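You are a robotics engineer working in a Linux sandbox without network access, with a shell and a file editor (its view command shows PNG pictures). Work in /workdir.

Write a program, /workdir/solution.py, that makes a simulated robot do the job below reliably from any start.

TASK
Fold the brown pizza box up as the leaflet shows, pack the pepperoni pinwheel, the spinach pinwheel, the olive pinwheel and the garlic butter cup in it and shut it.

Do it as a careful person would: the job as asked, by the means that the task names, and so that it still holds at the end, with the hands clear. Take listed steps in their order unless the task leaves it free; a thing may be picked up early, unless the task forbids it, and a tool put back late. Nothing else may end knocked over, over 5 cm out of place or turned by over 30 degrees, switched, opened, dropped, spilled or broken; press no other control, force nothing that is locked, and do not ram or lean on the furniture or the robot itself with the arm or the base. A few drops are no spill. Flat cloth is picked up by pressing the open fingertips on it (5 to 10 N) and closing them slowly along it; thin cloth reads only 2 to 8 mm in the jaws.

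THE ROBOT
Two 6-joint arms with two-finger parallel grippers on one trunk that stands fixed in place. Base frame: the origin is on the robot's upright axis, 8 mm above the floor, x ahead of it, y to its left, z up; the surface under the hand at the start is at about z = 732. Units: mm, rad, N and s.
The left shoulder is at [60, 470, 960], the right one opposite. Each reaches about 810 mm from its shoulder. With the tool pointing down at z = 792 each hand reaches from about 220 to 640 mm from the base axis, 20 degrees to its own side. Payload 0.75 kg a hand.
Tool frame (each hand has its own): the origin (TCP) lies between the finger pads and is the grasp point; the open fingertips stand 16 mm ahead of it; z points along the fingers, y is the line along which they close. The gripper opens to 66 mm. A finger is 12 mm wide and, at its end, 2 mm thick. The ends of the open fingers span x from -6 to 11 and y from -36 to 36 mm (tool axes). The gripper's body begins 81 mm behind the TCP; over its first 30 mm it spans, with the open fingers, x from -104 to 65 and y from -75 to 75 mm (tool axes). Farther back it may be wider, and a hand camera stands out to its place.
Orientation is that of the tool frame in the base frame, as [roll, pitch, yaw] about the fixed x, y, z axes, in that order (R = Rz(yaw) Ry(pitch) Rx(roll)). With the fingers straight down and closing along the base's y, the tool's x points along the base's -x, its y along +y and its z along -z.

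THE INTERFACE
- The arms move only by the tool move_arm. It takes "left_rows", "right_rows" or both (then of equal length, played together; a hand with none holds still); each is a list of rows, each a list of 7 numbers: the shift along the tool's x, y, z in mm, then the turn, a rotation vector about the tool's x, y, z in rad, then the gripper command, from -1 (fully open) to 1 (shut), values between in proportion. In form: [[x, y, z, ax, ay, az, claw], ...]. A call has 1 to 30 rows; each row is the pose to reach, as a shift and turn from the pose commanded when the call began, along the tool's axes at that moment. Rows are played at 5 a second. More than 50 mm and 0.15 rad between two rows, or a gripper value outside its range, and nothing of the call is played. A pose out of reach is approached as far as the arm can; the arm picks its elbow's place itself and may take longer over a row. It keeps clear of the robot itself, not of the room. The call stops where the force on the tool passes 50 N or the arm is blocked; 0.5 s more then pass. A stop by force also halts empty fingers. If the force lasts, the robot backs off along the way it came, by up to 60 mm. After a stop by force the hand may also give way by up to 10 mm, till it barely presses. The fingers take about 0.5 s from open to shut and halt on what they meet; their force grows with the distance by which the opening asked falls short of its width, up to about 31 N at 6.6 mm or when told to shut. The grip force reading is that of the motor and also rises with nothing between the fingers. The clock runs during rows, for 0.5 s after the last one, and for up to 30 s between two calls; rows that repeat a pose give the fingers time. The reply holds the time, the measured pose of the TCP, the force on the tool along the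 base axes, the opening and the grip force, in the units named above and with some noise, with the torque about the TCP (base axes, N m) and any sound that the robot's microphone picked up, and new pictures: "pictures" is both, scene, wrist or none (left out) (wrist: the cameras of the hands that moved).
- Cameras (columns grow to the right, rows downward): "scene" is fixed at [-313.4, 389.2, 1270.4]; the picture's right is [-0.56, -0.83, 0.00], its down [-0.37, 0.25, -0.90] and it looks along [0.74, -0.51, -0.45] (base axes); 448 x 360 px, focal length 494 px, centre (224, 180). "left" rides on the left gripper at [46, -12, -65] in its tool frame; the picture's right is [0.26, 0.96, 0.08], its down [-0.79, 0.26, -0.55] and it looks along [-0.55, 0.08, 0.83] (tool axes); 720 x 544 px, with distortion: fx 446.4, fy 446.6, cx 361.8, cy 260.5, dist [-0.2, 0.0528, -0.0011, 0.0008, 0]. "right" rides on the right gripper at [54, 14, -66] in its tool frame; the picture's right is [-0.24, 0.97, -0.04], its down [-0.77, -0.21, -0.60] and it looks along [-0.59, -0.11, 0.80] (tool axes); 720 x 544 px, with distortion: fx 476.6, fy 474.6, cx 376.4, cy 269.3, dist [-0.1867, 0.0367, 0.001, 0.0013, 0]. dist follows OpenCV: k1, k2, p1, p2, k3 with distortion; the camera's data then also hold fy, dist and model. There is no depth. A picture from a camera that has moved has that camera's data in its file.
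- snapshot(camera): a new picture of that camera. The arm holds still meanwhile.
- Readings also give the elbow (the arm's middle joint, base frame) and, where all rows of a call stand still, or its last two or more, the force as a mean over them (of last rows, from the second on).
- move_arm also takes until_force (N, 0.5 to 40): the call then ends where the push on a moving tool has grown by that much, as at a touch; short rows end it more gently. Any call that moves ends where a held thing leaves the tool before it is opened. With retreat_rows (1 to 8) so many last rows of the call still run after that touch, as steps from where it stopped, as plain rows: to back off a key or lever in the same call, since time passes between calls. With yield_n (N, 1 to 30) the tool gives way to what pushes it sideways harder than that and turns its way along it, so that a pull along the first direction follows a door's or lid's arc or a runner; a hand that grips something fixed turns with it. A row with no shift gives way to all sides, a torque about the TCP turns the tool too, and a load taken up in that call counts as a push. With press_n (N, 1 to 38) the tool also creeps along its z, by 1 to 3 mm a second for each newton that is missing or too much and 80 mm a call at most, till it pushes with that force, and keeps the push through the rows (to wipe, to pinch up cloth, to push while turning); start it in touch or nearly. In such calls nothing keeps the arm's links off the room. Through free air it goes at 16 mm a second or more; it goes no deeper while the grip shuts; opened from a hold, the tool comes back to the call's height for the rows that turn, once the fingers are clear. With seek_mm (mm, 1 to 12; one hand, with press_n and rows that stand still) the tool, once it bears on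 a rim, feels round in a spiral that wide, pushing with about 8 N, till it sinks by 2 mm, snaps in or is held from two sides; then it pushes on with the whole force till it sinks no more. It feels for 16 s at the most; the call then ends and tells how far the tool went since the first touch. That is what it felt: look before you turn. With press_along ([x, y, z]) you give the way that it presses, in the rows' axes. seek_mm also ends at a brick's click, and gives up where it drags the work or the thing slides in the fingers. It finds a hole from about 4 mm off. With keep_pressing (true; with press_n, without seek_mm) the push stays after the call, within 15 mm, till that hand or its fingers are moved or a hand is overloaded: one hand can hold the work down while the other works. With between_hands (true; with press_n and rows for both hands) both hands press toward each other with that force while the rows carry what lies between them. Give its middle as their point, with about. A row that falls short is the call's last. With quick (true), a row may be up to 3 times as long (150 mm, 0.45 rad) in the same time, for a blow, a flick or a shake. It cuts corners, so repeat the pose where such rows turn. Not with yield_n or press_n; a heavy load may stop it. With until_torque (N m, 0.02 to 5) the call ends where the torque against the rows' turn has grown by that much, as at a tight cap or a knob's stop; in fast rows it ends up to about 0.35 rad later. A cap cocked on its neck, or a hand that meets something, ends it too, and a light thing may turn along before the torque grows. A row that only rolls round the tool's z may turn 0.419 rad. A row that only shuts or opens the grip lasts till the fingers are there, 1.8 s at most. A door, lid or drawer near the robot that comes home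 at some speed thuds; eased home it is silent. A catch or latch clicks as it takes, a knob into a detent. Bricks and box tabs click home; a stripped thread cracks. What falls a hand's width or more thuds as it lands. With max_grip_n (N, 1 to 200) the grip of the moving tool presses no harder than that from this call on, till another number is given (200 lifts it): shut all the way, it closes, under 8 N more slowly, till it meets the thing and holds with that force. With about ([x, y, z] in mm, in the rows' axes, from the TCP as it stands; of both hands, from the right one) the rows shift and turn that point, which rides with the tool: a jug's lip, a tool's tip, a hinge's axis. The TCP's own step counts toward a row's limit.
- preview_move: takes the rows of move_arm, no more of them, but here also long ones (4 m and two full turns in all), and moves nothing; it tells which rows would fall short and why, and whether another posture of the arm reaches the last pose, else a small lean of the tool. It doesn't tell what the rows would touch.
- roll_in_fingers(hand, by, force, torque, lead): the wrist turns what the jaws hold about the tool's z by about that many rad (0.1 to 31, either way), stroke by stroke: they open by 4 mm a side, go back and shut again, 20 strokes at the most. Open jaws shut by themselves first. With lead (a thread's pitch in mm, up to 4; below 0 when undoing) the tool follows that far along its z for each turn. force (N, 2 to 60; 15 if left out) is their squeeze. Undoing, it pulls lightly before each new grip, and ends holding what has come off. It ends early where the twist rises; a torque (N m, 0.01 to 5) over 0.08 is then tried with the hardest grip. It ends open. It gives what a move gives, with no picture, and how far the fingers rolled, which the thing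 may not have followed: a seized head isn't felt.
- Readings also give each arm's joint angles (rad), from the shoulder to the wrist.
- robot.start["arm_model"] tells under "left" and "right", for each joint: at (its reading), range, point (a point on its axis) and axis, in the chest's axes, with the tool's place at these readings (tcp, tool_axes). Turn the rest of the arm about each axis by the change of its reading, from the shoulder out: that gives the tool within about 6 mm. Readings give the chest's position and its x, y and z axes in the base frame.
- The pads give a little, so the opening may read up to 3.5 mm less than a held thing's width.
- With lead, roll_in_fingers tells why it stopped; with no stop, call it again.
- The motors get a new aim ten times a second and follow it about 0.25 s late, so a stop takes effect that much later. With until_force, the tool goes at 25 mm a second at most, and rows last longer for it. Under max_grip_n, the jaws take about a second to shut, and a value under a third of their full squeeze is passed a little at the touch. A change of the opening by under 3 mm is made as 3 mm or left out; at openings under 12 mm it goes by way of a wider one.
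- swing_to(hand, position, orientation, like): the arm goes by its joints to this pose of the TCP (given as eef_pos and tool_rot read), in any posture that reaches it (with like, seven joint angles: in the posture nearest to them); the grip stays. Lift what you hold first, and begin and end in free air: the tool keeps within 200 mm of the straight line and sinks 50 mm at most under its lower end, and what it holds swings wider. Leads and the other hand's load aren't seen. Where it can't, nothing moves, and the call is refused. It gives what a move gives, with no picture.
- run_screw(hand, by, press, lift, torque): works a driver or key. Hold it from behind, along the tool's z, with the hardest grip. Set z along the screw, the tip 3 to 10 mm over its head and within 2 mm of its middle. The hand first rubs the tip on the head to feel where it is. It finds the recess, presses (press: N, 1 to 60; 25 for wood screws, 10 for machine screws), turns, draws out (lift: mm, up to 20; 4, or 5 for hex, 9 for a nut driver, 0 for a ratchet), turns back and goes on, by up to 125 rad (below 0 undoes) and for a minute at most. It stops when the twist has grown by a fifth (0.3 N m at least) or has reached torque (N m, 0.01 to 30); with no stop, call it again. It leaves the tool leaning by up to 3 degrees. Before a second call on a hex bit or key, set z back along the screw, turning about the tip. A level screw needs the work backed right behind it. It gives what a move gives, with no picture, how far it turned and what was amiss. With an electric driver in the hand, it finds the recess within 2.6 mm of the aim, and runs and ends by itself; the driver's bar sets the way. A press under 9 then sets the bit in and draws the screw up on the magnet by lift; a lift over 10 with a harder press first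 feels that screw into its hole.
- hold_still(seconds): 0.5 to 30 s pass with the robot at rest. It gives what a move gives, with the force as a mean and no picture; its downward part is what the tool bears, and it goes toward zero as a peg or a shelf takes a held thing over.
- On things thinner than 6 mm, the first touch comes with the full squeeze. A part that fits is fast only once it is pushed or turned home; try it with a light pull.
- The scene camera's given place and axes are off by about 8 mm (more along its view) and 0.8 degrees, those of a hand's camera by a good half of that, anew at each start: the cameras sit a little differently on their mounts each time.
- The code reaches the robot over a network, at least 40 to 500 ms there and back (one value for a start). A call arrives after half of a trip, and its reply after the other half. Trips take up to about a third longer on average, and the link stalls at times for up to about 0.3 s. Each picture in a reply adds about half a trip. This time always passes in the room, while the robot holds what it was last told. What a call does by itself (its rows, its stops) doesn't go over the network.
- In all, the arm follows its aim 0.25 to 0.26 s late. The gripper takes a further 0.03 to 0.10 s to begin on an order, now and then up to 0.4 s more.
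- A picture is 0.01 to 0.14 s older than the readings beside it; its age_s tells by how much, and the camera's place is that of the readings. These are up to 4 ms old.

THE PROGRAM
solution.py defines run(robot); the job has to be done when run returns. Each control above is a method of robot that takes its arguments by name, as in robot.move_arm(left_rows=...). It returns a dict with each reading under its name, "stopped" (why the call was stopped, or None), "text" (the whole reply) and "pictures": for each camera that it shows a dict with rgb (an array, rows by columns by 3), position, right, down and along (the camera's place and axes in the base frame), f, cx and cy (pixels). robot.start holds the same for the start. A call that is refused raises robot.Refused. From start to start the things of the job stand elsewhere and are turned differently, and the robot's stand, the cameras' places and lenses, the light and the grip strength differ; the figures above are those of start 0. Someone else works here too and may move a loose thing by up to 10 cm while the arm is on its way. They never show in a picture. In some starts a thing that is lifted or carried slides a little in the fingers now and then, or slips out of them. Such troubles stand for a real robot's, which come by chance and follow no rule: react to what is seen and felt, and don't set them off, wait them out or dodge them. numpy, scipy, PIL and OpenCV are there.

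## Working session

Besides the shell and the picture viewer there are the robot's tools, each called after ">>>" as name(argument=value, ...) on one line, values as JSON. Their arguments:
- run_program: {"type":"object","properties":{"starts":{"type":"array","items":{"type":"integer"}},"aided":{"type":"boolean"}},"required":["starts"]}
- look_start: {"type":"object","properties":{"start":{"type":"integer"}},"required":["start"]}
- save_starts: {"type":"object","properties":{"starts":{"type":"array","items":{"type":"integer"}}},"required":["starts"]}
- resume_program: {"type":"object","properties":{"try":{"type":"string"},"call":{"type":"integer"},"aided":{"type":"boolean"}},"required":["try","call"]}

Start 0 reads:
clock: 0.0
left_eef_pos: [352.8, 225.3, 1004.6]
left_tool_rot: [3.133, -0.009, -3.141]
left_force: [-0.9, 0.2, 0.7]
left_wrist_torque: [-0.06, 0.01, 0.01]
left_finger_gap: 66.0
left_grasp_force: 0.0
left_joint angles: [0.696, 0.096, 0.0, 1.639, 0.0, 1.421, 0.695]
left_elbow: [128.0, 413.9, 1253.0]
right_eef_pos: [404.3, -106.8, 963.4]
right_tool_rot: [-3.131, -0.009, -3.14]
right_force: [-0.5, 0.7, -0.8]
right_wrist_torque: [-0.01, 0.0, -0.01]
right_finger_gap: 66.0
right_grasp_force: 0.0
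right_joint angles: [0.813, 0.536, 0.0, 1.115, 0.0, 1.504, 0.81]
right_elbow: [199.9, -322.0, 1187.9]
chest position: [0.1, -0.2, 960.0]
chest axes: [[1.0, -0.0004, 0.0], [0.0004, 1.0, 0.0], [0.0, 0.0, 1.0]]
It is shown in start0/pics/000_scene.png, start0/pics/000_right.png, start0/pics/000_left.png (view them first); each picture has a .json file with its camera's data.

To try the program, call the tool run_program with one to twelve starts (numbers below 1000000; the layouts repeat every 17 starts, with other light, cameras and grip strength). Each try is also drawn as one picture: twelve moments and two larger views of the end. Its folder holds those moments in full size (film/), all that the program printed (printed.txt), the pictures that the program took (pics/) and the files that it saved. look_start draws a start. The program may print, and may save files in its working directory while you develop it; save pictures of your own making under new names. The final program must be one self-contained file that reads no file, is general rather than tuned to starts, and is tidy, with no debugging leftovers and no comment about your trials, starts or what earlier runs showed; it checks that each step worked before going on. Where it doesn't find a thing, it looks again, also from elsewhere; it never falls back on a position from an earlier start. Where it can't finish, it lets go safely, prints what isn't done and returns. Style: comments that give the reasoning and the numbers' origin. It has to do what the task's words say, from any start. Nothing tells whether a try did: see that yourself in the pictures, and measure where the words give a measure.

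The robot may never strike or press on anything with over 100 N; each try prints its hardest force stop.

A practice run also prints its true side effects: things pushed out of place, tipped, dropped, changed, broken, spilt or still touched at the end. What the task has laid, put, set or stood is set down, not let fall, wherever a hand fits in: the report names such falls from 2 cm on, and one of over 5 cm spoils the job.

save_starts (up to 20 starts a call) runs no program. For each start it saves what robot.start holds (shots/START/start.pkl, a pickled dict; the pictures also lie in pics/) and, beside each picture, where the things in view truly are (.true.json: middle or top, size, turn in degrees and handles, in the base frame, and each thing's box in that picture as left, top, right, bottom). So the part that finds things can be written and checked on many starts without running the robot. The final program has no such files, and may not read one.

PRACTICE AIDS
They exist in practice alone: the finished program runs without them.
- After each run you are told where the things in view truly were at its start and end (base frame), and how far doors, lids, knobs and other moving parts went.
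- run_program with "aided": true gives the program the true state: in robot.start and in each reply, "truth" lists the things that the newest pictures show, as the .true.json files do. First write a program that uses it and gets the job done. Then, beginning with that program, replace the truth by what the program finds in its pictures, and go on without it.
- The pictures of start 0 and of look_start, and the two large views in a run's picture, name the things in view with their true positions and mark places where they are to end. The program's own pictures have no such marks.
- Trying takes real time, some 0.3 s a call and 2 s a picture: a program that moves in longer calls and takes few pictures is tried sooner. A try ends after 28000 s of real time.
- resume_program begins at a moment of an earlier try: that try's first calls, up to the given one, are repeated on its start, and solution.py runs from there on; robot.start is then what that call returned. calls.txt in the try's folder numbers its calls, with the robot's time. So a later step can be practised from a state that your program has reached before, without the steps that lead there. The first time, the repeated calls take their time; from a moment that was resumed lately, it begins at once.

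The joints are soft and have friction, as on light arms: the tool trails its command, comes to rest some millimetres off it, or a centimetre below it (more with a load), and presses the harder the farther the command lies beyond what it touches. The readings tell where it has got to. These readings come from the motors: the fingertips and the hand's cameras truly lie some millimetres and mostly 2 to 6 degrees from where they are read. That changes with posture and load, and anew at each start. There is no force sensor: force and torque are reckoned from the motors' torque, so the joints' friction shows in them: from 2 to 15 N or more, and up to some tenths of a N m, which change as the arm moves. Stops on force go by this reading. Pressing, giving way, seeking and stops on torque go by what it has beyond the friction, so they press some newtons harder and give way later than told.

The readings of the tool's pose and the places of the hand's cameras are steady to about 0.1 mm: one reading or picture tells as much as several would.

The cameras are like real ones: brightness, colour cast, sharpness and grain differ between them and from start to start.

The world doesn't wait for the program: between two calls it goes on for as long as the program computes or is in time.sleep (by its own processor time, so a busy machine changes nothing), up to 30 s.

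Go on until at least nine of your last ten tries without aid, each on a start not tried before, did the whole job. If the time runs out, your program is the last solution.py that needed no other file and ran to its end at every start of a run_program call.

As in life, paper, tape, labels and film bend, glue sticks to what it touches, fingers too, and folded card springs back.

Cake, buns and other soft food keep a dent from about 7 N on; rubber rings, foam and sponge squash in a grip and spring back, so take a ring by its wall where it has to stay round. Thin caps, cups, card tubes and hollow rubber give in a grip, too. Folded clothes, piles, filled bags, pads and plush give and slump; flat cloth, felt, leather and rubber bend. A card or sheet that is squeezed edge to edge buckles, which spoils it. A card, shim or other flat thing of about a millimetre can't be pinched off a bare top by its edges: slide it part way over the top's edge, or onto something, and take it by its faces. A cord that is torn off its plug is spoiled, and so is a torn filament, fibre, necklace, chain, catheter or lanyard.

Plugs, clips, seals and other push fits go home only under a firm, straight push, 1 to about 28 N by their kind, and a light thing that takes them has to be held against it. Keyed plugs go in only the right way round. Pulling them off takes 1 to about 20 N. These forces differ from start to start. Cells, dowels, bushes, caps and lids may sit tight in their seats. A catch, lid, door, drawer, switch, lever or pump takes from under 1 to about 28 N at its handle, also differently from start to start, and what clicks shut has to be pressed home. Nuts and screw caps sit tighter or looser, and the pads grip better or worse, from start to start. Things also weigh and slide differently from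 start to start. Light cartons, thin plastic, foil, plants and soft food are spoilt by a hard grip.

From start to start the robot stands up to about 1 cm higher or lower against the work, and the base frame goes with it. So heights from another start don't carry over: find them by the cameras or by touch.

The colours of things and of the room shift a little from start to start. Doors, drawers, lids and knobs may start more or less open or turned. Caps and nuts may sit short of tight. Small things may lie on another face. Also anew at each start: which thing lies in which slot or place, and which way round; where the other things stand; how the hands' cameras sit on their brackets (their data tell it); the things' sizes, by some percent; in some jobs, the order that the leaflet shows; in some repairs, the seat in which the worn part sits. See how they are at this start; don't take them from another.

```bash
cd /workdir && ls -laR . | head -50 && cat start0/pics/*.json; nproc; free -g; python3 -c "import cv2, numpy, scipy; print(cv2.__version__, numpy.__version__, scipy.__version__)"
```

```text
.:
total 16
drwxr-xr-x  4 agent agent 4096 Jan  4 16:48 .
drwxr-xr-x 22 root  root  4096 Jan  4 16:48 ..
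drwxr-xr-x  2 agent agent 4096 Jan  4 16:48 pics
drwxr-xr-x  3 agent agent 4096 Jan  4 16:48 start0

./pics:
total 8
drwxr-xr-x 2 agent agent 4096 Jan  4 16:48 .
drwxr-xr-x 4 agent agent 4096 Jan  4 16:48 ..

./start0:
total 12
drwxr-xr-x 3 agent agent 4096 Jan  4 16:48 .
drwxr-xr-x 4 agent agent 4096 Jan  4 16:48 ..
drwxr-xr-x 2 agent agent 4096 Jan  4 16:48 pics

./start0/pics:
total 1268
drwxr-xr-x 2 agent agent   4096 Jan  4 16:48 .
drwxr-xr-x 3 agent agent   4096 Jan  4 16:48 ..
-rw-r--r-- 1 agent agent    271 Jan  1  1970 000_left.json
-rw-r--r-- 1 agent agent 501404 Jan  1  1970 000_left.png
-rw-r--r-- 1 agent agent    273 Jan  1  1970 000_right.json
-rw-r--r-- 1 agent agent 532225 Jan  1  1970 000_right.png
-rw-r--r-- 1 agent agent    195 Jan  1  1970 000_scene.json
-rw-r--r-- 1 agent agent 238166 Jan  1  1970 000_scene.png
{"position": [307.0, 210.5, 1069.0], "right": [-0.2628, 0.9624, -0.0682], "down": [0.795, 0.256, 0.5499], "along": [0.5468, 0.0902, -0.8325], "f": 446.4, "cx": 361.8, "cy": 260.5, "fy": 446.6, "dist": [-0.2, 0.0528, -0.0011, 0.0008, 0], "model": "radial", "age_s": 0.041}{"position": [350.8, -92.0, 1030.0], "right": [0.2347, 0.9715, 0.0324], "down": [0.7757, -0.2073, 0.596], "along": [0.5857, -0.1147, -0.8023], "f": 476.6, "cx": 376.4, "cy": 269.3, "fy": 474.6, "dist": [-0.1867, 0.0367, 0.001, 0.0013, 0], "model": "radial", "age_s": 0.035}{"position": [-313.4, 389.2, 1270.4], "right": [-0.564, -0.8258, 0.0], "down": [-0.3678, 0.2512, -0.8953], "along": [0.7394, -0.505, -0.4454], "f": 494.5, "cx": 224.0, "cy": 180.0, "age_s": 0.02}2
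               total        used        free      shared  buff/cache   available
Mem:               3           0           3           0           0           3
Swap:              0           0           0
4.12.0 2.3.5 1.16.1
```

View /workdir/start0/pics/000_scene.png

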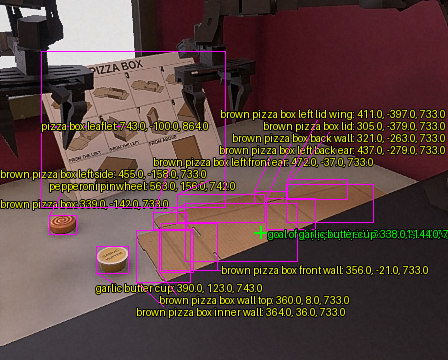

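View /workdir/start0/pics/000_right.png

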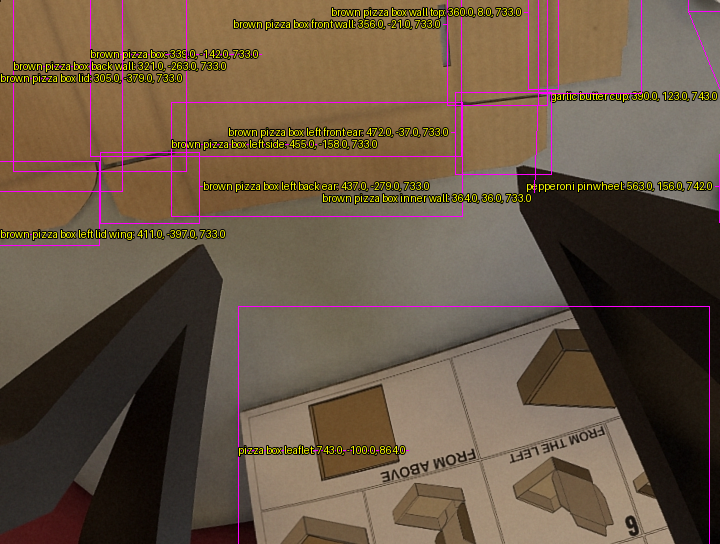

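View /workdir/start0/pics/000_left.png

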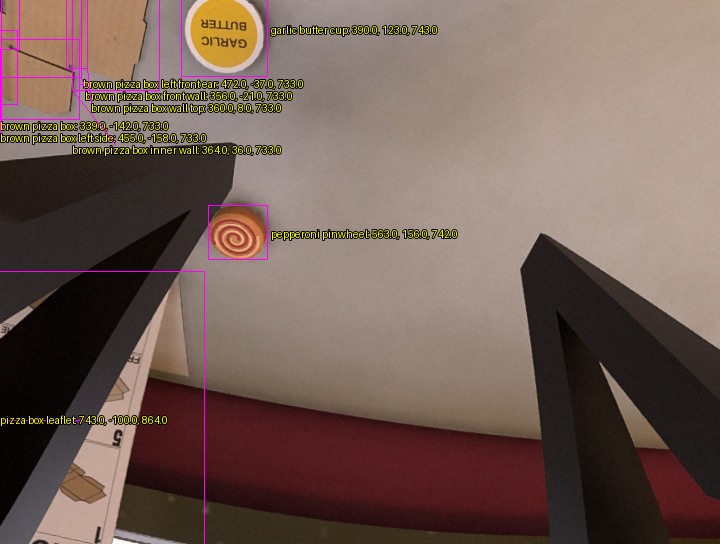

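>>> save_starts(starts=[0,1,2,3,4,5,6,7,8,9,10,11,12,13,14,15,16])

```text
shots/0: start.pkl, pics/000_scene.true.json, pics/000_right.true.json, pics/000_left.true.json
shots/1: start.pkl, pics/000_scene.true.json, pics/000_right.true.json, pics/000_left.true.json
shots/2: start.pkl, pics/000_scene.true.json, pics/000_right.true.json, pics/000_left.true.json
shots/3: start.pkl, pics/000_scene.true.json, pics/000_right.true.json, pics/000_left.true.json
shots/4: start.pkl, pics/000_scene.true.json, pics/000_right.true.json, pics/000_left.true.json
shots/5: start.pkl, pics/000_scene.true.json, pics/000_right.true.json, pics/000_left.true.json
shots/6: start.pkl, pics/000_scene.true.json, pics/000_right.true.json, pics/000_left.true.json
shots/7: start.pkl, pics/000_scene.true.json, pics/000_right.true.json, pics/000_left.true.json
shots/8: start.pkl, pics/000_scene.true.json, pics/000_right.true.json, pics/000_left.true.json
shots/9: start.pkl, pics/000_scene.true.json, pics/000_right.true.json, pics/000_left.true.json
shots/10: start.pkl, pics/000_scene.true.json, pics/000_right.true.json, pics/000_left.true.json
shots/11: start.pkl, pics/000_scene.true.json, pics/000_right.true.json, pics/000_left.true.json
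shots/12: start.pkl, pics/000_scene.true.json, pics/000_right.true.json, pics/000_left.true.json
shots/13: start.pkl, pics/000_scene.true.json, pics/000_right.true.json, pics/000_left.true.json
shots/14: start.pkl, pics/000_scene.true.json, pics/000_right.true.json, pics/000_left.true.json
shots/15: start.pkl, pics/000_scene.true.json, pics/000_right.true.json, pics/000_left.true.json
shots/16: start.pkl, pics/000_scene.true.json, pics/000_right.true.json, pics/000_left.true.json
```

>>> look_start(start=1)

```text
clock: 0.0
left_eef_pos: [351.8, 32.5, 953.9]
left_tool_rot: [3.128, -0.009, 3.14]
left_force: [0.7, -0.5, 0.6]
left_wrist_torque: [0.02, 0.02, 0.01]
left_finger_gap: 66.0
left_grasp_force: 0.1
left_joint angles: [0.983, 0.649, 0.0, 0.951, 0.0, 1.557, 0.979]
left_elbow: [187.0, 279.9, 1163.1]
right_eef_pos: [367.3, -266.2, 1042.1]
right_tool_rot: [-3.135, -0.009, -3.139]
right_force: [1.2, -0.3, 0.3]
right_wrist_torque: [0.03, 0.01, 0.03]
right_finger_gap: 66.0
right_grasp_force: 0.1
right_joint angles: [0.586, 0.04, 0.0, 1.583, 0.0, 1.531, 0.585]
right_elbow: [119.2, -430.9, 1257.0]
chest position: [-0.1, 0.0, 959.9]
chest axes: [[1.0, -0.0003, 0.0], [0.0003, 1.0, 0.0], [0.0, 0.0, 1.0]]
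pictures: runs/002_start1/pics/000_scene.png, runs/002_start1/pics/000_right.png, runs/002_start1/pics/000_left.png
```

```bash
cd /workdir && ls -R shots/0 runs; for c in scene right left; do python3 -m json.tool --compact shots/0/pics/000_$c.true.json; echo; done; python3 -c "
import pickle
d=pickle.load(open('shots/0/start.pkl','rb'))
for k,v in d.items():
    if k=='pictures':
        for c,p in v.items(): print(c,{a:(b if a!='rgb' else b.shape) for a,b in p.items()})
    else: print(k,v)
"
```

```text
runs:
002_start1

runs/002_start1:
pics

runs/002_start1/pics:
000_left.json
000_left.png
000_right.json
000_right.png
000_scene.json
000_scene.png

shots/0:
pics
start.pkl

shots/0/pics:
000_left.json
000_left.png
000_left.true.json
000_right.json
000_right.png
000_right.true.json
000_scene.json
000_scene.png
000_scene.true.json
{"time_s":0.0,"things":[{"name":"brown pizza box","centre":[339.0,-142.0,733.0],"size":[183.0,193.0,3.0],"yaw":172.0,"tilt":0,"foot_top_z":[732.0,735.0],"box":[185,203,297,261]},{"name":"pepperoni pinwheel","centre":[563.0,156.0,742.0],"size":[52.0,52.0,20.0],"yaw":90.0,"tilt":0,"foot_top_z":[732.0,751.0],"box":[49,215,76,234]},{"name":"brown pizza box inside","top":[338.0,-144.0,735.0],"size":[156.0,156.0],"yaw":172.0},{"name":"garlic butter cup","centre":[390.0,123.0,743.0],"size":[56.0,56.0,23.0],"yaw":-80.0,"tilt":0,"foot_top_z":[732.0,754.0],"box":[96,246,128,273]},{"name":"brown pizza box left side","centre":[455.0,-158.0,733.0],"moves":"turns","axis":[-0.14,-0.99,0.0],"pivot":[429.0,-155.0,733.0],"now":0.0,"shut_open":[90.0,0.0],"box":[177,194,264,222]},{"name":"brown pizza box left front ear","centre":[472.0,-37.0,733.0],"handles":[[465.0,-13.0,733.0]],"moves":"turns","axis":[0.99,-0.14,0.0],"pivot":[468.0,-66.0,733.0],"now":-0.0,"shut_open":[90.0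,0.0],"box":[153,212,186,229]},{"name":"brown pizza box front wall","centre":[356.0,-21.0,733.0],"moves":"turns","axis":[0.99,-0.14,0.0],"pivot":[352.0,-46.0,733.0],"now":-0.0,"shut_open":[90.0,0.0],"box":[161,223,217,270]},{"name":"brown pizza box wall top","centre":[360.0,8.0,733.0],"moves":"turns","axis":[0.99,-0.14,0.0],"pivot":[359.0,4.0,733.0],"now":-0.0,"shut_open":[90.0,0.0],"box":[159,229,193,272]},{"name":"brown pizza box inner wall","centre":[364.0,36.0,733.0],"handles":[[366.0,53.0,733.0]],"moves":"turns","axis":[0.99,-0.14,0.0],"pivot":[360.0,11.0,733.0],"now":0.0,"shut_open":[90.0,0.0],"box":[136,230,190,282]},{"name":"brown pizza box left back ear","centre":[437.0,-279.0,733.0],"handles":[[424.0,-299.0,733.0]],"moves":"turns","axis":[-0.99,0.14,0.0],"pivot":[442.0,-251.0,733.0],"now":0.0,"shut_open":[90.0,0.0],"box":[254,191,286,203]},{"name":"brown pizza box back wall","centre":[321.0,-263.0,733.0],"moves":"turns","axis":[-0.99,0.14,0.0],"pivot":[325.0,-238.0,733.0],"now":-0.0,"shut_open":[90.0,0.0],"box":[266,198,315,229]},{"name":"pizza box leaflet","centre":[743.0,-100.0,864.0],"size":[420.0,193.0,265.0],"yaw":-84.0,"tilt":0,"foot_top_z":[732.0,997.0],"box":[41,51,225,207]},{"name":"brown pizza box lid","centre":[305.0,-379.0,733.0],"moves":"turns","axis":[-0.99,0.14,0.0],"pivot":[318.0,-288.0,733.0],"now":0.0,"shut_open":[90.0,0.0],"box":[286,184,373,222]},{"name":"brown pizza box left lid wing","centre":[411.0,-397.0,733.0],"handles":[[424.0,-411.0,733.0]],"moves":"turns","axis":[-0.14,-0.99,0.0],"pivot":[391.0,-391.0,733.0],"now":0.0,"shut_open":[90.0,0.0],"box":[287,179,347,199]}]}

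{"time_s":0.0,"things":[{"name":"brown pizza box","centre":[339.0,-142.0,733.0],"size":[183.0,193.0,3.0],"yaw":172.0,"tilt":0,"foot_top_z":[732.0,735.0],"box":[90,-51,461,156]},{"name":"pepperoni pinwheel","centre":[563.0,156.0,742.0],"size":[52.0,52.0,20.0],"yaw":90.0,"tilt":0,"foot_top_z":[732.0,751.0],"box":[719,154,779,222]},{"name":"brown pizza box inside","top":[338.0,-144.0,735.0],"size":[156.0,156.0],"yaw":172.0},{"name":"garlic butter cup","centre":[390.0,123.0,743.0],"size":[56.0,56.0,23.0],"yaw":-80.0,"tilt":0,"foot_top_z":[732.0,754.0],"box":[688,-27,759,11]},{"name":"brown pizza box left side","centre":[455.0,-158.0,733.0],"moves":"turns","axis":[-0.14,-0.99,0.0],"pivot":[429.0,-155.0,733.0],"now":0.0,"shut_open":[90.0,0.0],"box":[171,102,462,216]},{"name":"brown pizza box left front ear","centre":[472.0,-37.0,733.0],"handles":[[465.0,-13.0,733.0]],"moves":"turns","axis":[0.99,-0.14,0.0],"pivot":[468.0,-66.0,733.0],"now":-0.0,"shut_open":[90.0,0.0],"box":[455,92,551,174]},{"name":"brown pizza box front wall","centre":[356.0,-21.0,733.0],"moves":"turns","axis":[0.99,-0.14,0.0],"pivot":[352.0,-46.0,733.0],"now":-0.0,"shut_open":[90.0,0.0],"box":[447,-52,547,105]},{"name":"brown pizza box wall top","centre":[360.0,8.0,733.0],"moves":"turns","axis":[0.99,-0.14,0.0],"pivot":[359.0,4.0,733.0],"now":-0.0,"shut_open":[90.0,0.0],"box":[528,-47,558,89]},{"name":"brown pizza box inner wall","centre":[364.0,36.0,733.0],"handles":[[366.0,53.0,733.0]],"moves":"turns","axis":[0.99,-0.14,0.0],"pivot":[360.0,11.0,733.0],"now":0.0,"shut_open":[90.0,0.0],"box":[538,-46,641,93]},{"name":"brown pizza box left back ear","centre":[437.0,-279.0,733.0],"handles":[[424.0,-299.0,733.0]],"moves":"turns","axis":[-0.99,0.14,0.0],"pivot":[442.0,-251.0,733.0],"now":0.0,"shut_open":[90.0,0.0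],"box":[100,152,199,223]},{"name":"brown pizza box back wall","centre":[321.0,-263.0,733.0],"moves":"turns","axis":[-0.99,0.14,0.0],"pivot":[325.0,-238.0,733.0],"now":-0.0,"shut_open":[90.0,0.0],"box":[13,-42,186,171]},{"name":"pizza box leaflet","centre":[743.0,-100.0,864.0],"size":[420.0,193.0,265.0],"yaw":-84.0,"tilt":0,"foot_top_z":[732.0,997.0],"box":[238,306,709,589]},{"name":"brown pizza box lid","centre":[305.0,-379.0,733.0],"moves":"turns","axis":[-0.99,0.14,0.0],"pivot":[318.0,-288.0,733.0],"now":0.0,"shut_open":[90.0,0.0],"box":[-22,-34,122,191]},{"name":"brown pizza box left lid wing","centre":[411.0,-397.0,733.0],"handles":[[424.0,-411.0,733.0]],"moves":"turns","axis":[-0.14,-0.99,0.0],"pivot":[391.0,-391.0,733.0],"now":0.0,"shut_open":[90.0,0.0],"box":[-24,161,99,245]}]}

{"time_s":0.0,"things":[{"name":"brown pizza box","centre":[339.0,-142.0,733.0],"size":[183.0,193.0,3.0],"yaw":172.0,"tilt":0,"foot_top_z":[732.0,735.0],"box":[-18,-28,19,49]},{"name":"pepperoni pinwheel","centre":[563.0,156.0,742.0],"size":[52.0,52.0,20.0],"yaw":90.0,"tilt":0,"foot_top_z":[732.0,751.0],"box":[208,205,267,259]},{"name":"brown pizza box inside","top":[338.0,-144.0,735.0],"size":[156.0,156.0],"yaw":172.0},{"name":"garlic butter cup","centre":[390.0,123.0,743.0],"size":[56.0,56.0,23.0],"yaw":-80.0,"tilt":0,"foot_top_z":[732.0,754.0],"box":[181,-12,267,76]},{"name":"brown pizza box left side","centre":[455.0,-158.0,733.0],"moves":"turns","axis":[-0.14,-0.99,0.0],"pivot":[429.0,-155.0,733.0],"now":0.0,"shut_open":[90.0,0.0],"box":[-22,30,17,104]},{"name":"brown pizza box left front ear","centre":[472.0,-37.0,733.0],"handles":[[465.0,-13.0,733.0]],"moves":"turns","axis":[0.99,-0.14,0.0],"pivot":[468.0,-66.0,733.0],"now":-0.0,"shut_open":[90.0,0.0],"box":[1,39,79,119]},{"name":"brown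 pizza box front wall","centre":[356.0,-21.0,733.0],"moves":"turns","axis":[0.99,-0.14,0.0],"pivot":[352.0,-46.0,733.0],"now":-0.0,"shut_open":[90.0,0.0],"box":[1,-34,81,77]},{"name":"brown pizza box wall top","centre":[360.0,8.0,733.0],"moves":"turns","axis":[0.99,-0.14,0.0],"pivot":[359.0,4.0,733.0],"now":-0.0,"shut_open":[90.0,0.0],"box":[66,-35,87,68]},{"name":"brown pizza box inner wall","centre":[364.0,36.0,733.0],"handles":[[366.0,53.0,733.0]],"moves":"turns","axis":[0.99,-0.14,0.0],"pivot":[360.0,11.0,733.0],"now":0.0,"shut_open":[90.0,0.0],"box":[72,-43,159,90]},{"name":"brown pizza box left back ear","centre":[437.0,-279.0,733.0],"handles":[[424.0,-299.0,733.0]],"moves":"turns","axis":[-0.99,0.14,0.0],"pivot":[442.0,-251.0,733.0],"now":0.0,"shut_open":[90.0,0.0]},{"name":"brown pizza box back wall","centre":[321.0,-263.0,733.0],"moves":"turns","axis":[-0.99,0.14,0.0],"pivot":[325.0,-238.0,733.0],"now":-0.0,"shut_open":[90.0,0.0]},{"name":"pizza box leaflet","centre":[743.0,-100.0,864.0],"size":[420.0,193.0,265.0],"yaw":-84.0,"tilt":0,"foot_top_z":[732.0,997.0],"box":[-28,271,204,567]},{"name":"brown pizza box lid","centre":[305.0,-379.0,733.0],"moves":"turns","axis":[-0.99,0.14,0.0],"pivot":[318.0,-288.0,733.0],"now":0.0,"shut_open":[90.0,0.0]},{"name":"brown pizza box left lid wing","centre":[411.0,-397.0,733.0],"handles":[[424.0,-411.0,733.0]],"moves":"turns","axis":[-0.14,-0.99,0.0],"pivot":[391.0,-391.0,733.0],"now":0.0,"shut_open":[90.0,0.0]}]}

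stopped None
text clock: 0.0
left_eef_pos: [352.8, 225.3, 1004.6]
left_tool_rot: [3.133, -0.009, -3.141]
left_force: [-0.9, 0.2, 0.7]
left_wrist_torque: [-0.06, 0.01, 0.01]
left_finger_gap: 66.0
left_grasp_force: 0.0
left_joint angles: [0.696, 0.096, 0.0, 1.639, 0.0, 1.421, 0.695]
left_elbow: [128.0, 413.9, 1253.0]
right_eef_pos: [404.3, -106.8, 963.4]
right_tool_rot: [-3.131, -0.009, -3.14]
right_force: [-0.5, 0.7, -0.8]
right_wrist_torque: [-0.01, 0.0, -0.01]
right_finger_gap: 66.0
right_grasp_force: 0.0
right_joint angles: [0.813, 0.536, 0.0, 1.115, 0.0, 1.504, 0.81]
right_elbow: [199.9, -322.0, 1187.9]
chest position: [0.1, -0.2, 960.0]
chest axes: [[1.0, -0.0004, 0.0], [0.0004, 1.0, 0.0], [0.0, 0.0, 1.0]]
clock 0.0
left_eef_pos [352.8, 225.3, 1004.6]
left_tool_rot [3.133, -0.009, -3.141]
left_force [-0.9, 0.2, 0.7]
left_wrist_torque [-0.06, 0.01, 0.01]
left_finger_gap 66.0
left_grasp_force 0.0
left_joint angles [0.696, 0.096, 0.0, 1.639, 0.0, 1.421, 0.695]
left_elbow [128.0, 413.9, 1253.0]
right_eef_pos [404.3, -106.8, 963.4]
right_tool_rot [-3.131, -0.009, -3.14]
right_force [-0.5, 0.7, -0.8]
right_wrist_torque [-0.01, 0.0, -0.01]
right_finger_gap 66.0
right_grasp_force 0.0
right_joint angles [0.813, 0.536, 0.0, 1.115, 0.0, 1.504, 0.81]
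right_elbow [199.9, -322.0, 1187.9]
chest position [0.1, -0.2, 960.0]
chest axes [[1.0, -0.0004, 0.0], [0.0004, 1.0, 0.0], [0.0, 0.0, 1.0]]
scene {'position': array([-313.4,  389.2, 1270.4]), 'right': array([-0.564 , -0.8258,  0.    ]), 'down': array([-0.3678,  0.2512, -0.8953]), 'along': array([ 0.7394, -0.505 , -0.4454]), 'f': 494.5, 'cx': 224.0, 'cy': 180.0, 'age_s': 0.02, 'rgb': (360, 448, 3)}
right {'position': array([ 350.8,  -92. , 1030. ]), 'right': array([0.2347, 0.9715, 0.0324]), 'down': array([ 0.7757, -0.2073,  0.596 ]), 'along': array([ 0.5857, -0.1147, -0.8023]), 'f': 476.6, 'cx': 376.4, 'cy': 269.3, 'fy': 474.6, 'dist': array([-0.1867,  0.0367,  0.001 ,  0.0013,  0.    ]), 'model': 'radial', 'age_s': 0.035, 'rgb': (544, 720, 3)}
left {'position': array([ 307. ,  210.5, 1069. ]), 'right': array([-0.2628,  0.9624, -0.0682]), 'down': array([0.795 , 0.256 , 0.5499]), 'along': array([ 0.5468,  0.0902, -0.8325]), 'f': 446.4, 'cx': 361.8, 'cy': 260.5, 'fy': 446.6, 'dist': array([-0.2   ,  0.0528, -0.0011,  0.0008,  0.    ]), 'model': 'radial', 'age_s': 0.041, 'rgb': (544, 720, 3)}
arm_model {'left': {'at': [0.69586, 0.09529, 0.0, 1.63886, -0.00035, 1.42017, 0.69499], 'range': [[-3.05433, 3.05433], [-1.81514, 1.22173], [0.0, 0.0], [0.03491, 3.10669], [-3.05433, 3.05433], [-1.8326, 2.19911], [-3.05433, 3.05433]], 'point': [[60.0, 470.0, -48.0], [60.0, 470.0, 0.0], [60.0, 470.0, 0.0], [127.4, 413.7, 293.0], [278.9, 287.2, 260.4], [354.6, 223.9, 244.2], [353.6, 224.8, 139.4]], 'axis': [[0.0, 0.0, -1.0], [0.6411, 0.7675, 0.0], [0.0, 0.0, 0.0], [0.6411, 0.7675, 0.0], [-0.7572, 0.6326, 0.1627], [0.6411, 0.7674, 0.0004], [0.0096, -0.0085, 0.9999]], 'slides': [False, False, False, False, False, False, False], 'tcp': [352.8, 225.6, 44.4], 'tool_axes': [[-1.0, 0.0001, 0.0088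], [0.0002, 1.0, 0.0085], [-0.0088, 0.0085, -0.9999]]}, 'right': {'at': [0.8128, 0.53599, 0.0, 1.11596, -0.00035, 1.50378, 0.81036], 'range': [[-3.05433, 3.05433], [-1.81514, 1.22173], [0.0, 0.0], [0.03491, 3.10669], [-3.05433, 3.05433], [-1.8326, 2.19911], [-3.05433, 3.05433]], 'point': [[60.0, -470.0, -48.1], [60.0, -470.0, 0.0], [60.0, -470.0, 0.0], [200.5, -321.6, 227.5], [337.6, -176.8, 211.3], [406.1, -104.4, 203.2], [405.1, -105.5, 98.4]], 'axis': [[0.0, 0.0, 1.0], [-0.7262, 0.6875, 0.0], [0.0, 0.0, 0.0], [-0.7262, 0.6875, 0.0], [0.6852, 0.7238, -0.0811], [-0.7262, 0.6875, -0.0003], [-0.0095, -0.0105, -0.9999]], 'slides': [False, False, False, False, False, False, False], 'tcp': [404.3, -106.5, 3.4], 'tool_axes': [[-1.0, -0.0016, 0.0087], [-0.0017, 0.9999, -0.0105], [-0.0087, -0.0105, -0.9999]]}}
```

```bash
cd /workdir && mkdir -p v && python3 -c "
import cv2, numpy as np
ims=[cv2.imread(f'shots/{i}/pics/000_scene.png') for i in range(17)]
for i,im in enumerate(ims): cv2.putText(im,str(i),(5,20),0,0.7,(0,255,0),2)
for n,s in enumerate([ims[:9],ims[8:17]]):
  cv2.imwrite(f'v/sc{n}.png',np.vstack([np.hstack(s[k*3:k*3+3]) for k in range(3)]))
"
```

```text
(no output)
```

View /workdir/v/sc0.png

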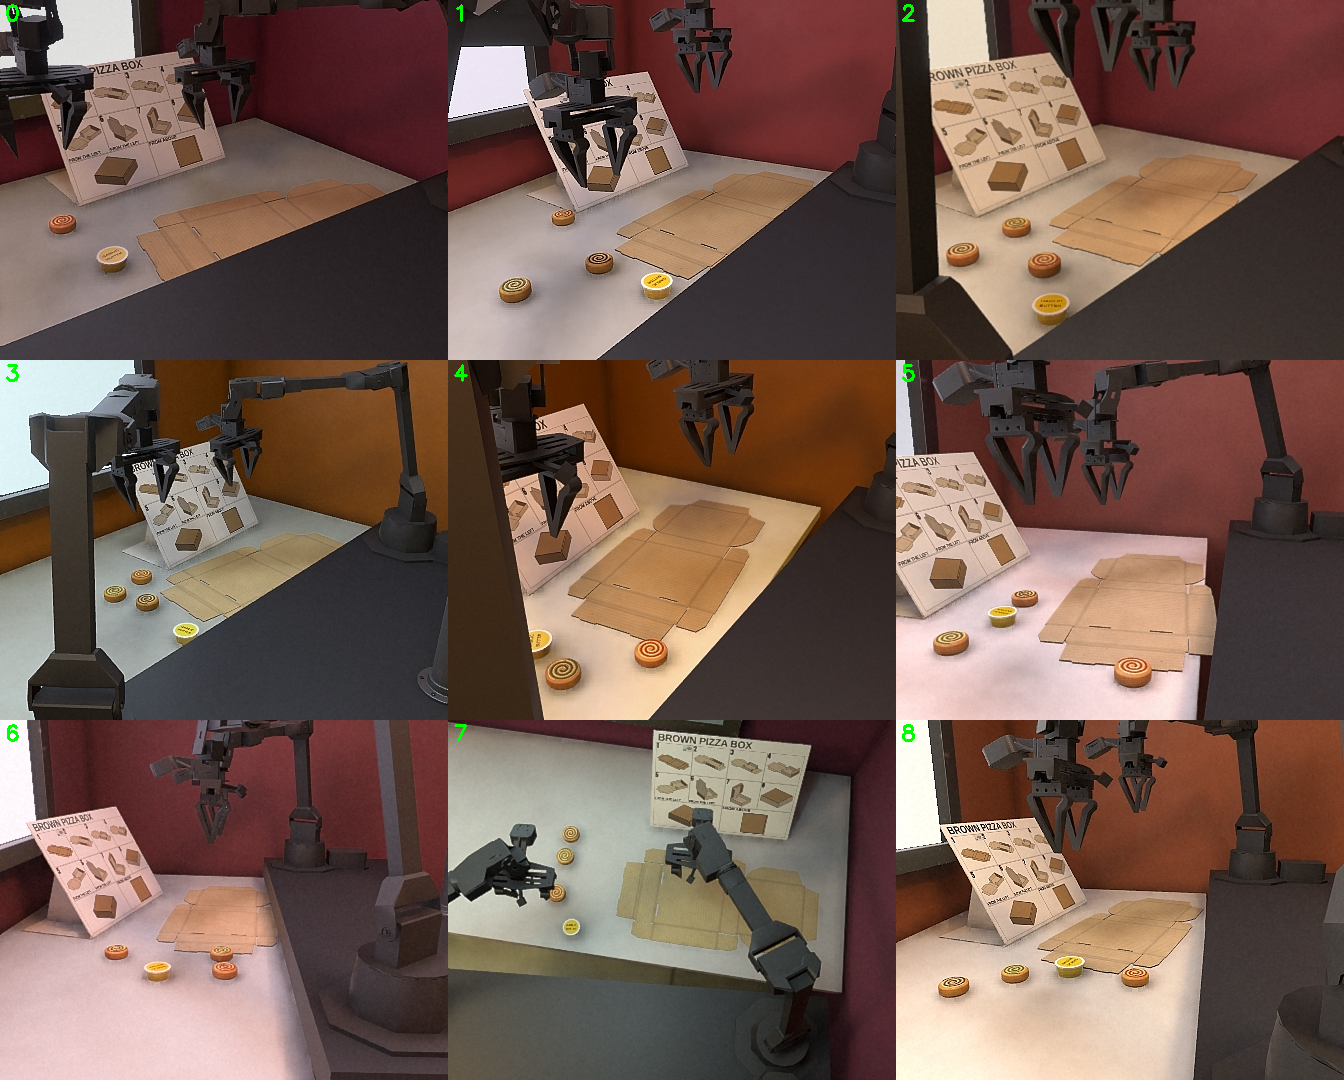

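View /workdir/v/sc1.png

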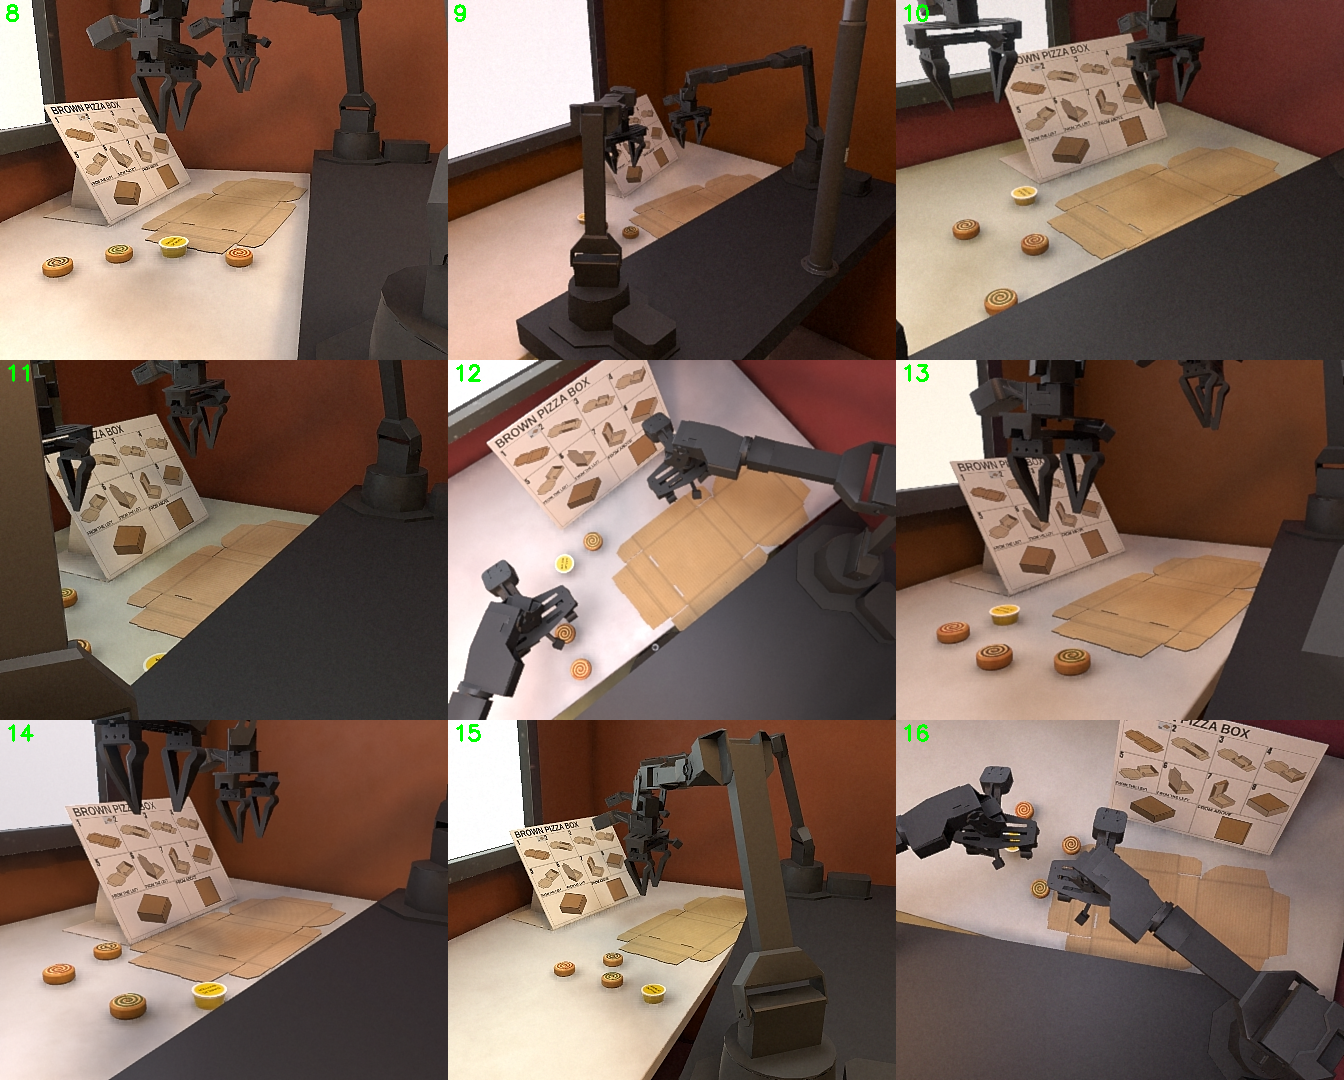

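```bash
cd /workdir && cat > tab.py <<'E'
import json,pickle,numpy as np
names=set()
for s in range(17):
    T={}
    for c in ('scene','left','right'):
        for t in json.load(open(f'shots/{s}/pics/000_{c}.true.json'))['things']: T[t['name']]=t
    names|=set(T)
    b=T['brown pizza box']; l=T['pizza box leaflet']
    d=pickle.load(open(f'shots/{s}/start.pkl','rb'))
    print(s,'box',b['centre'],b['size'],b['yaw'],b['foot_top_z'],'leaf',l['centre'],l['yaw'])
    print('    ',[(n[:4],T[n]['centre'][:2],T[n]['size'][1:]) for n in T if 'pinw' in n or 'cup' in n])
print(names)
T={}
for c in ('scene','left','right'):
    for t in json.load(open(f'shots/4/pics/000_{c}.true.json'))['things']: T[t['name']]=t
for n,t in T.items(): print({k:v for k,v in t.items() if k!='box'})
E
python3 tab.py
```

```text
0 box [339.0, -142.0, 733.0] [183.0, 193.0, 3.0] 172.0 [732.0, 735.0] leaf [743.0, -100.0, 864.0] -84.0
     [('pepp', [563.0, 156.0], [52.0, 20.0]), ('garl', [390.0, 123.0], [56.0, 23.0])]Traceback (most recent call last):
  File "/workdir/tab.py", line 8, in <module>
    b=T['brown pizza box']; l=T['pizza box leaflet']
                              ~^^^^^^^^^^^^^^^^^^^^^
KeyError: 'pizza box leaflet'
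```

```bash
cd /workdir && sed -i "s/l=T\['pizza box leaflet'\]/l=T.get('pizza box leaflet',{'centre':0,'yaw':0})/" tab.py && python3 tab.py
```

```text
0 box [339.0, -142.0, 733.0] [183.0, 193.0, 3.0] 172.0 [732.0, 735.0] leaf [743.0, -100.0, 864.0] -84.0
     [('pepp', [563.0, 156.0], [52.0, 20.0]), ('garl', [390.0, 123.0], [56.0, 23.0])]
1 box [345.0, -270.0, 751.0] [183.0, 193.0, 3.0] 179.0 [750.0, 753.0] leaf 0 0
     [('pepp', [613.0, -96.0], [48.0, 20.0]), ('spin', [459.0, 129.0], [48.0, 20.0]), ('oliv', [411.0, -7.0], [48.0, 20.0]), ('garl', [283.0, -8.0], [50.0, 21.0])]
2 box [401.0, -199.0, 733.0] [183.0, 193.0, 3.0] -171.0 [732.0, 735.0] leaf 0 0
     [('pepp', [393.0, 88.0], [51.0, 21.0]), ('spin', [531.0, 28.0], [51.0, 21.0]), ('oliv', [521.0, 147.0], [51.0, 21.0]), ('garl', [300.0, 163.0], [49.0, 20.0])]
3 box [360.0, -194.0, 741.0] [183.0, 193.0, 3.0] 173.0 [740.0, 743.0] leaf [648.0, -302.0, 872.0] -87.0
     [('pepp', [554.0, -15.0], [54.0, 21.0]), ('spin', [535.0, 83.0], [54.0, 21.0]), ('oliv', [447.0, 57.0], [54.0, 21.0]), ('garl', [286.0, 87.0], [54.0, 22.0])]
4 box [421.0, -136.0, 745.0] [183.0, 193.0, 3.0] -170.0 [744.0, 747.0] leaf 0 0
     [('pepp', [293.0, 83.0], [51.0, 19.0]), ('spin', [373.0, 191.0], [51.0, 19.0]), ('oliv', [643.0, 177.0], [51.0, 19.0]), ('garl', [454.0, 173.0], [53.0, 20.0])]
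5 box [326.0, -90.0, 751.0] [183.0, 193.0, 3.0] -173.0 [750.0, 753.0] leaf 0 0
     [('pepp', [278.0, 136.0], [49.0, 20.0]), ('spin', [554.0, 134.0], [49.0, 20.0]), ('oliv', [535.0, -58.0], [49.0, 20.0]), ('garl', [529.0, 31.0], [48.0, 21.0])]
6 box [312.0, -145.0, 750.0] [183.0, 193.0, 3.0] 176.0 [749.0, 752.0] leaf 0 0
     [('pepp', [297.0, 173.0], [50.0, 19.0]), ('spin', [305.0, 87.0], [50.0, 19.0]), ('oliv', [530.0, 86.0], [50.0, 19.0]), ('garl', [427.0, 187.0], [51.0, 21.0])]
7 box [450.0, -235.0, 743.0] [183.0, 193.0, 3.0] 176.0 [742.0, 745.0] leaf 0 0
     [('pepp', [432.0, 153.0], [52.0, 20.0]), ('spin', [550.0, 144.0], [52.0, 20.0]), ('oliv', [624.0, 138.0], [52.0, 20.0]), ('garl', [331.0, 94.0], [49.0, 20.0])]
8 box [376.0, -156.0, 745.0] [183.0, 193.0, 3.0] 169.0 [743.0, 746.0] leaf 0 0
     [('pepp', [294.0, 85.0], [49.0, 19.0]), ('spin', [510.0, 116.0], [49.0, 19.0]), ('oliv', [587.0, 186.0], [49.0, 19.0]), ('garl', [421.0, 72.0], [56.0, 23.0])]
9 box [334.0, -162.0, 737.0] [183.0, 193.0, 3.0] 173.0 [735.0, 738.0] leaf 0 0
     [('pepp', [374.0, 196.0], [53.0, 20.0]), ('spin', [471.0, 130.0], [53.0, 20.0]), ('oliv', [370.0, 91.0], [53.0, 20.0]), ('garl', [543.0, 130.0], [52.0, 19.0])]
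10 box [384.0, -146.0, 743.0] [183.0, 193.0, 3.0] -177.0 [741.0, 744.0] leaf 0 0
     [('pepp', [394.0, 124.0], [50.0, 20.0]), ('spin', [289.0, 244.0], [50.0, 20.0]), ('oliv', [523.0, 200.0], [50.0, 20.0]), ('garl', [566.0, 50.0], [56.0, 21.0])]
11 box [291.0, -163.0, 732.0] [183.0, 193.0, 3.0] -179.0 [730.0, 733.0] leaf [611.0, -264.0, 863.0] -87.0
     [('pepp', [449.0, 191.0], [49.0, 20.0]), ('spin', [525.0, 41.0], [49.0, 20.0]), ('oliv', [384.0, 157.0], [49.0, 20.0]), ('garl', [243.0, 131.0], [53.0, 20.0])]
12 box [317.0, -238.0, 732.0] [183.0, 193.0, 3.0] -179.0 [730.0, 733.0] leaf 0 0
     [('pepp', [260.0, 156.0], [50.0, 20.0]), ('spin', [506.0, -52.0], [50.0, 20.0]), ('oliv', [354.0, 138.0], [50.0, 20.0]), ('garl', [500.0, 40.0], [49.0, 19.0])]
13 box [363.0, -160.0, 741.0] [183.0, 193.0, 3.0] 168.0 [740.0, 743.0] leaf 0 0
     [('pepp', [622.0, 97.0], [50.0, 20.0]), ('spin', [399.0, 116.0], [50.0, 20.0]), ('oliv', [508.0, 143.0], [50.0, 20.0]), ('garl', [587.0, 10.0], [52.0, 20.0])]
14 box [431.0, -347.0, 746.0] [183.0, 193.0, 3.0] -179.0 [744.0, 747.0] leaf 0 0
     [('pepp', [553.0, -27.0], [51.0, 19.0]), ('spin', [377.0, -7.0], [51.0, 19.0]), ('oliv', [568.0, -145.0], [51.0, 19.0]), ('garl', [299.0, -93.0], [52.0, 22.0])]
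15 box [348.0, -289.0, 734.0] [183.0, 193.0, 3.0] 164.0 [733.0, 736.0] leaf [734.0, -409.0, 866.0] -107.0
     [('pepp', [554.0, 44.0], [48.0, 19.0]), ('spin', [430.0, 63.0], [48.0, 19.0]), ('oliv', [469.0, -36.0], [48.0, 19.0]), ('garl', [325.0, 100.0], [52.0, 21.0])]
16 box [320.0, -168.0, 750.0] [183.0, 193.0, 3.0] -178.0 [748.0, 751.0] leaf 0 0
     [('pepp', [511.0, 148.0], [47.0, 21.0]), ('spin', [319.0, 66.0], [47.0, 21.0]), ('oliv', [441.0, 13.0], [47.0, 21.0]), ('garl', [423.0, 157.0], [54.0, 21.0])]
{'brown pizza box left front ear', 'brown pizza box lid', 'brown pizza box', 'brown pizza box inside', 'olive pinwheel', 'brown pizza box wall top', 'brown pizza box inner wall', 'brown pizza box right back ear', 'spinach pinwheel', 'garlic butter cup', 'brown pizza box back wall', 'brown pizza box right front ear', 'brown pizza box right side', 'pepperoni pinwheel', 'brown pizza box left back ear', 'brown pizza box left side', 'brown pizza box left lid wing', 'brown pizza box front wall', 'pizza box leaflet'}
{'name': 'brown pizza box', 'centre': [421.0, -136.0, 745.0], 'size': [183.0, 193.0, 3.0], 'yaw': -170.0, 'tilt': 0, 'foot_top_z': [744.0, 747.0]}
{'name': 'pepperoni pinwheel', 'centre': [293.0, 83.0, 753.0], 'size': [51.0, 51.0, 19.0], 'yaw': 144.0, 'tilt': 0, 'foot_top_z': [744.0, 762.0]}
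{'name': 'brown pizza box inside', 'top': [421.0, -138.0, 747.0], 'size': [156.0, 156.0], 'yaw': -170.0}
{'name': 'spinach pinwheel', 'centre': [373.0, 191.0, 753.0], 'size': [51.0, 51.0, 19.0], 'yaw': 77.0, 'tilt': 0, 'foot_top_z': [744.0, 762.0]}
{'name': 'olive pinwheel', 'centre': [643.0, 177.0, 753.0], 'size': [51.0, 51.0, 19.0], 'yaw': -59.0, 'tilt': 0, 'foot_top_z': [744.0, 762.0]}
{'name': 'garlic butter cup', 'centre': [454.0, 173.0, 754.0], 'size': [53.0, 53.0, 20.0], 'yaw': -47.0, 'tilt': 0, 'foot_top_z': [744.0, 764.0]}
{'name': 'brown pizza box right front ear', 'centre': [285.0, -35.0, 745.0], 'handles': [[286.0, -12.0, 745.0]], 'moves': 'turns', 'axis': [0.99, 0.17, 0.0], 'pivot': [289.0, -64.0, 745.0], 'now': -0.0, 'shut_open': [90.0, 0.0]}
{'name': 'brown pizza box right side', 'centre': [306.0, -156.0, 745.0], 'moves': 'turns', 'axis': [-0.17, 0.99, 0.0], 'pivot': [331.0, -152.0, 745.0], 'now': 0.0, 'shut_open': [90.0, 0.0]}
{'name': 'brown pizza box inner wall', 'centre': [391.0, 41.0, 745.0], 'handles': [[388.0, 58.0, 745.0]], 'moves': 'turns', 'axis': [0.99, 0.17, 0.0], 'pivot': [395.0, 16.0, 745.0], 'now': 0.0, 'shut_open': [90.0, 0.0]}
{'name': 'brown pizza box front wall', 'centre': [401.0, -16.0, 745.0], 'moves': 'turns', 'axis': [0.99, 0.17, 0.0], 'pivot': [405.0, -41.0, 745.0], 'now': -0.0, 'shut_open': [90.0, 0.0]}
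{'name': 'brown pizza box wall top', 'centre': [396.0, 13.0, 745.0], 'moves': 'turns', 'axis': [0.99, 0.17, 0.0], 'pivot': [396.0, 9.0, 745.0], 'now': -0.0, 'shut_open': [90.0, 0.0]}
{'name': 'brown pizza box right back ear', 'centre': [326.0, -276.0, 745.0], 'handles': [[334.0, -297.0, 745.0]], 'moves': 'turns', 'axis': [-0.99, -0.17, 0.0], 'pivot': [321.0, -248.0, 745.0], 'now': 0.0, 'shut_open': [90.0, 0.0]}
{'name': 'brown pizza box left front ear', 'centre': [516.0, 4.0, 745.0], 'handles': [[502.0, 25.0, 745.0]], 'moves': 'turns', 'axis': [0.99, 0.17, 0.0], 'pivot': [522.0, -24.0, 745.0], 'now': -0.0, 'shut_open': [90.0, 0.0]}
{'name': 'brown pizza box back wall', 'centre': [442.0, -257.0, 745.0], 'moves': 'turns', 'axis': [-0.99, -0.17, 0.0], 'pivot': [437.0, -231.0, 745.0], 'now': -0.0, 'shut_open': [90.0, 0.0]}
{'name': 'brown pizza box left side', 'centre': [537.0, -116.0, 745.0], 'moves': 'turns', 'axis': [0.17, -0.99, 0.0], 'pivot': [511.0, -121.0, 745.0], 'now': 0.0, 'shut_open': [90.0, 0.0]}
{'name': 'brown pizza box left back ear', 'centre': [557.0, -237.0, 745.0], 'handles': [[551.0, -260.0, 745.0]], 'moves': 'turns', 'axis': [-0.99, -0.17, 0.0], 'pivot': [553.0, -208.0, 745.0], 'now': 0.0, 'shut_open': [90.0, 0.0]}
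```

```bash
cd /workdir && mkdir -p dev && cat > dev/base0.py <<'E'
import numpy as np, cv2, pickle, time
from scipy.spatial.transform import Rotation as Rot, Slerp

def rz(a): return Rot.from_euler('z', a).as_matrix()
def ry(a): return Rot.from_euler('y', a).as_matrix()
def rx(a): return Rot.from_euler('x', a).as_matrix()
DOWN = np.diag([-1., 1., -1.])
D = np.radians

class Bot:
    def __init__(s, robot):
        s.r = robot; s.last = robot.start
        s.cmd = {h: s.pose(h) for h in ('left', 'right')}
        s.claw = {h: -1. for h in ('left', 'right')}
        s.n = 0
    def pose(s, h):
        return np.array(s.last[h + '_eef_pos'], float), Rot.from_euler('xyz', s.last[h + '_tool_rot']).as_matrix()
    def go(s, pictures=None, step=40, astep=.12, hold=0, **kw):
        tg = {h: kw.pop(h) for h in ('left', 'right') if h in kw}
        n = 1
        for h, t in tg.items():
            p0, R0 = s.cmd[h]
            n = max(n, int(np.ceil(np.linalg.norm(t[0] - p0) / step)), int(np.ceil(Rot.from_matrix(R0.T @ t[1]).magnitude() / astep)))
        path = {}
        for h, t in tg.items():
            p0, R0 = s.cmd[h]; rv = Rot.from_matrix(R0.T @ t[1]).as_rotvec()
            if len(t) > 2: s.claw[h] = t[2]
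            path[h] = [(p0 + (np.array(t[0]) - p0) * min(k, n) / n, R0 @ Rot.from_rotvec(rv * min(k, n) / n).as_matrix()) for k in range(1, n + 1 + hold)]
        n += hold
        for i in range(0, n, 30):
            a = {}
            for h in tg:
                p0, R0 = s.cmd[h]
                a[h + '_rows'] = [[*map(float, R0.T @ (p - p0)), *map(float, Rot.from_matrix(R0.T @ R).as_rotvec()), float(s.claw[h])] for p, R in path[h][i:i + 30]]
                s.cmd[h] = path[h][min(i + 30, n) - 1]
            if pictures and i + 30 >= n: a['pictures'] = pictures
            s.last = s.r.move_arm(**a, **kw)
            if s.last['stopped']: print('STOP', s.last['stopped']); break
        return s.last
    def save(s, name, o=None):
        pickle.dump(o or s.last, open(name + '.pkl', 'wb'))
E
cat > dev/e1.py <<'E'
def run(robot):
    b = Bot(robot)
    print([m for m in dir(robot) if not m.startswith('_')])
    b.go(left=([350, 330, 1000], DOWN))
    k=0
    for p, R in [([480, -80, 1000], ry(D(-28)) @ DOWN), ([560, 10, 1000], ry(D(-28)) @ DOWN), ([560, -170, 1000], ry(D(-28)) @ DOWN),
                 ([380, -150, 1050], ry(D(35)) @ DOWN), ([380, -350, 950], ry(D(35)) @ DOWN), ([380, -50, 950], ry(D(35)) @ DOWN)]:
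        o = b.go(right=(p, R), pictures='both', hold=2)
        print(p, o['text'])
        b.save(f'v{k}'); k+=1
    print(o['truth'])
E
cat dev/base0.py dev/e1.py > solution.py
```

```text
(no output)
```

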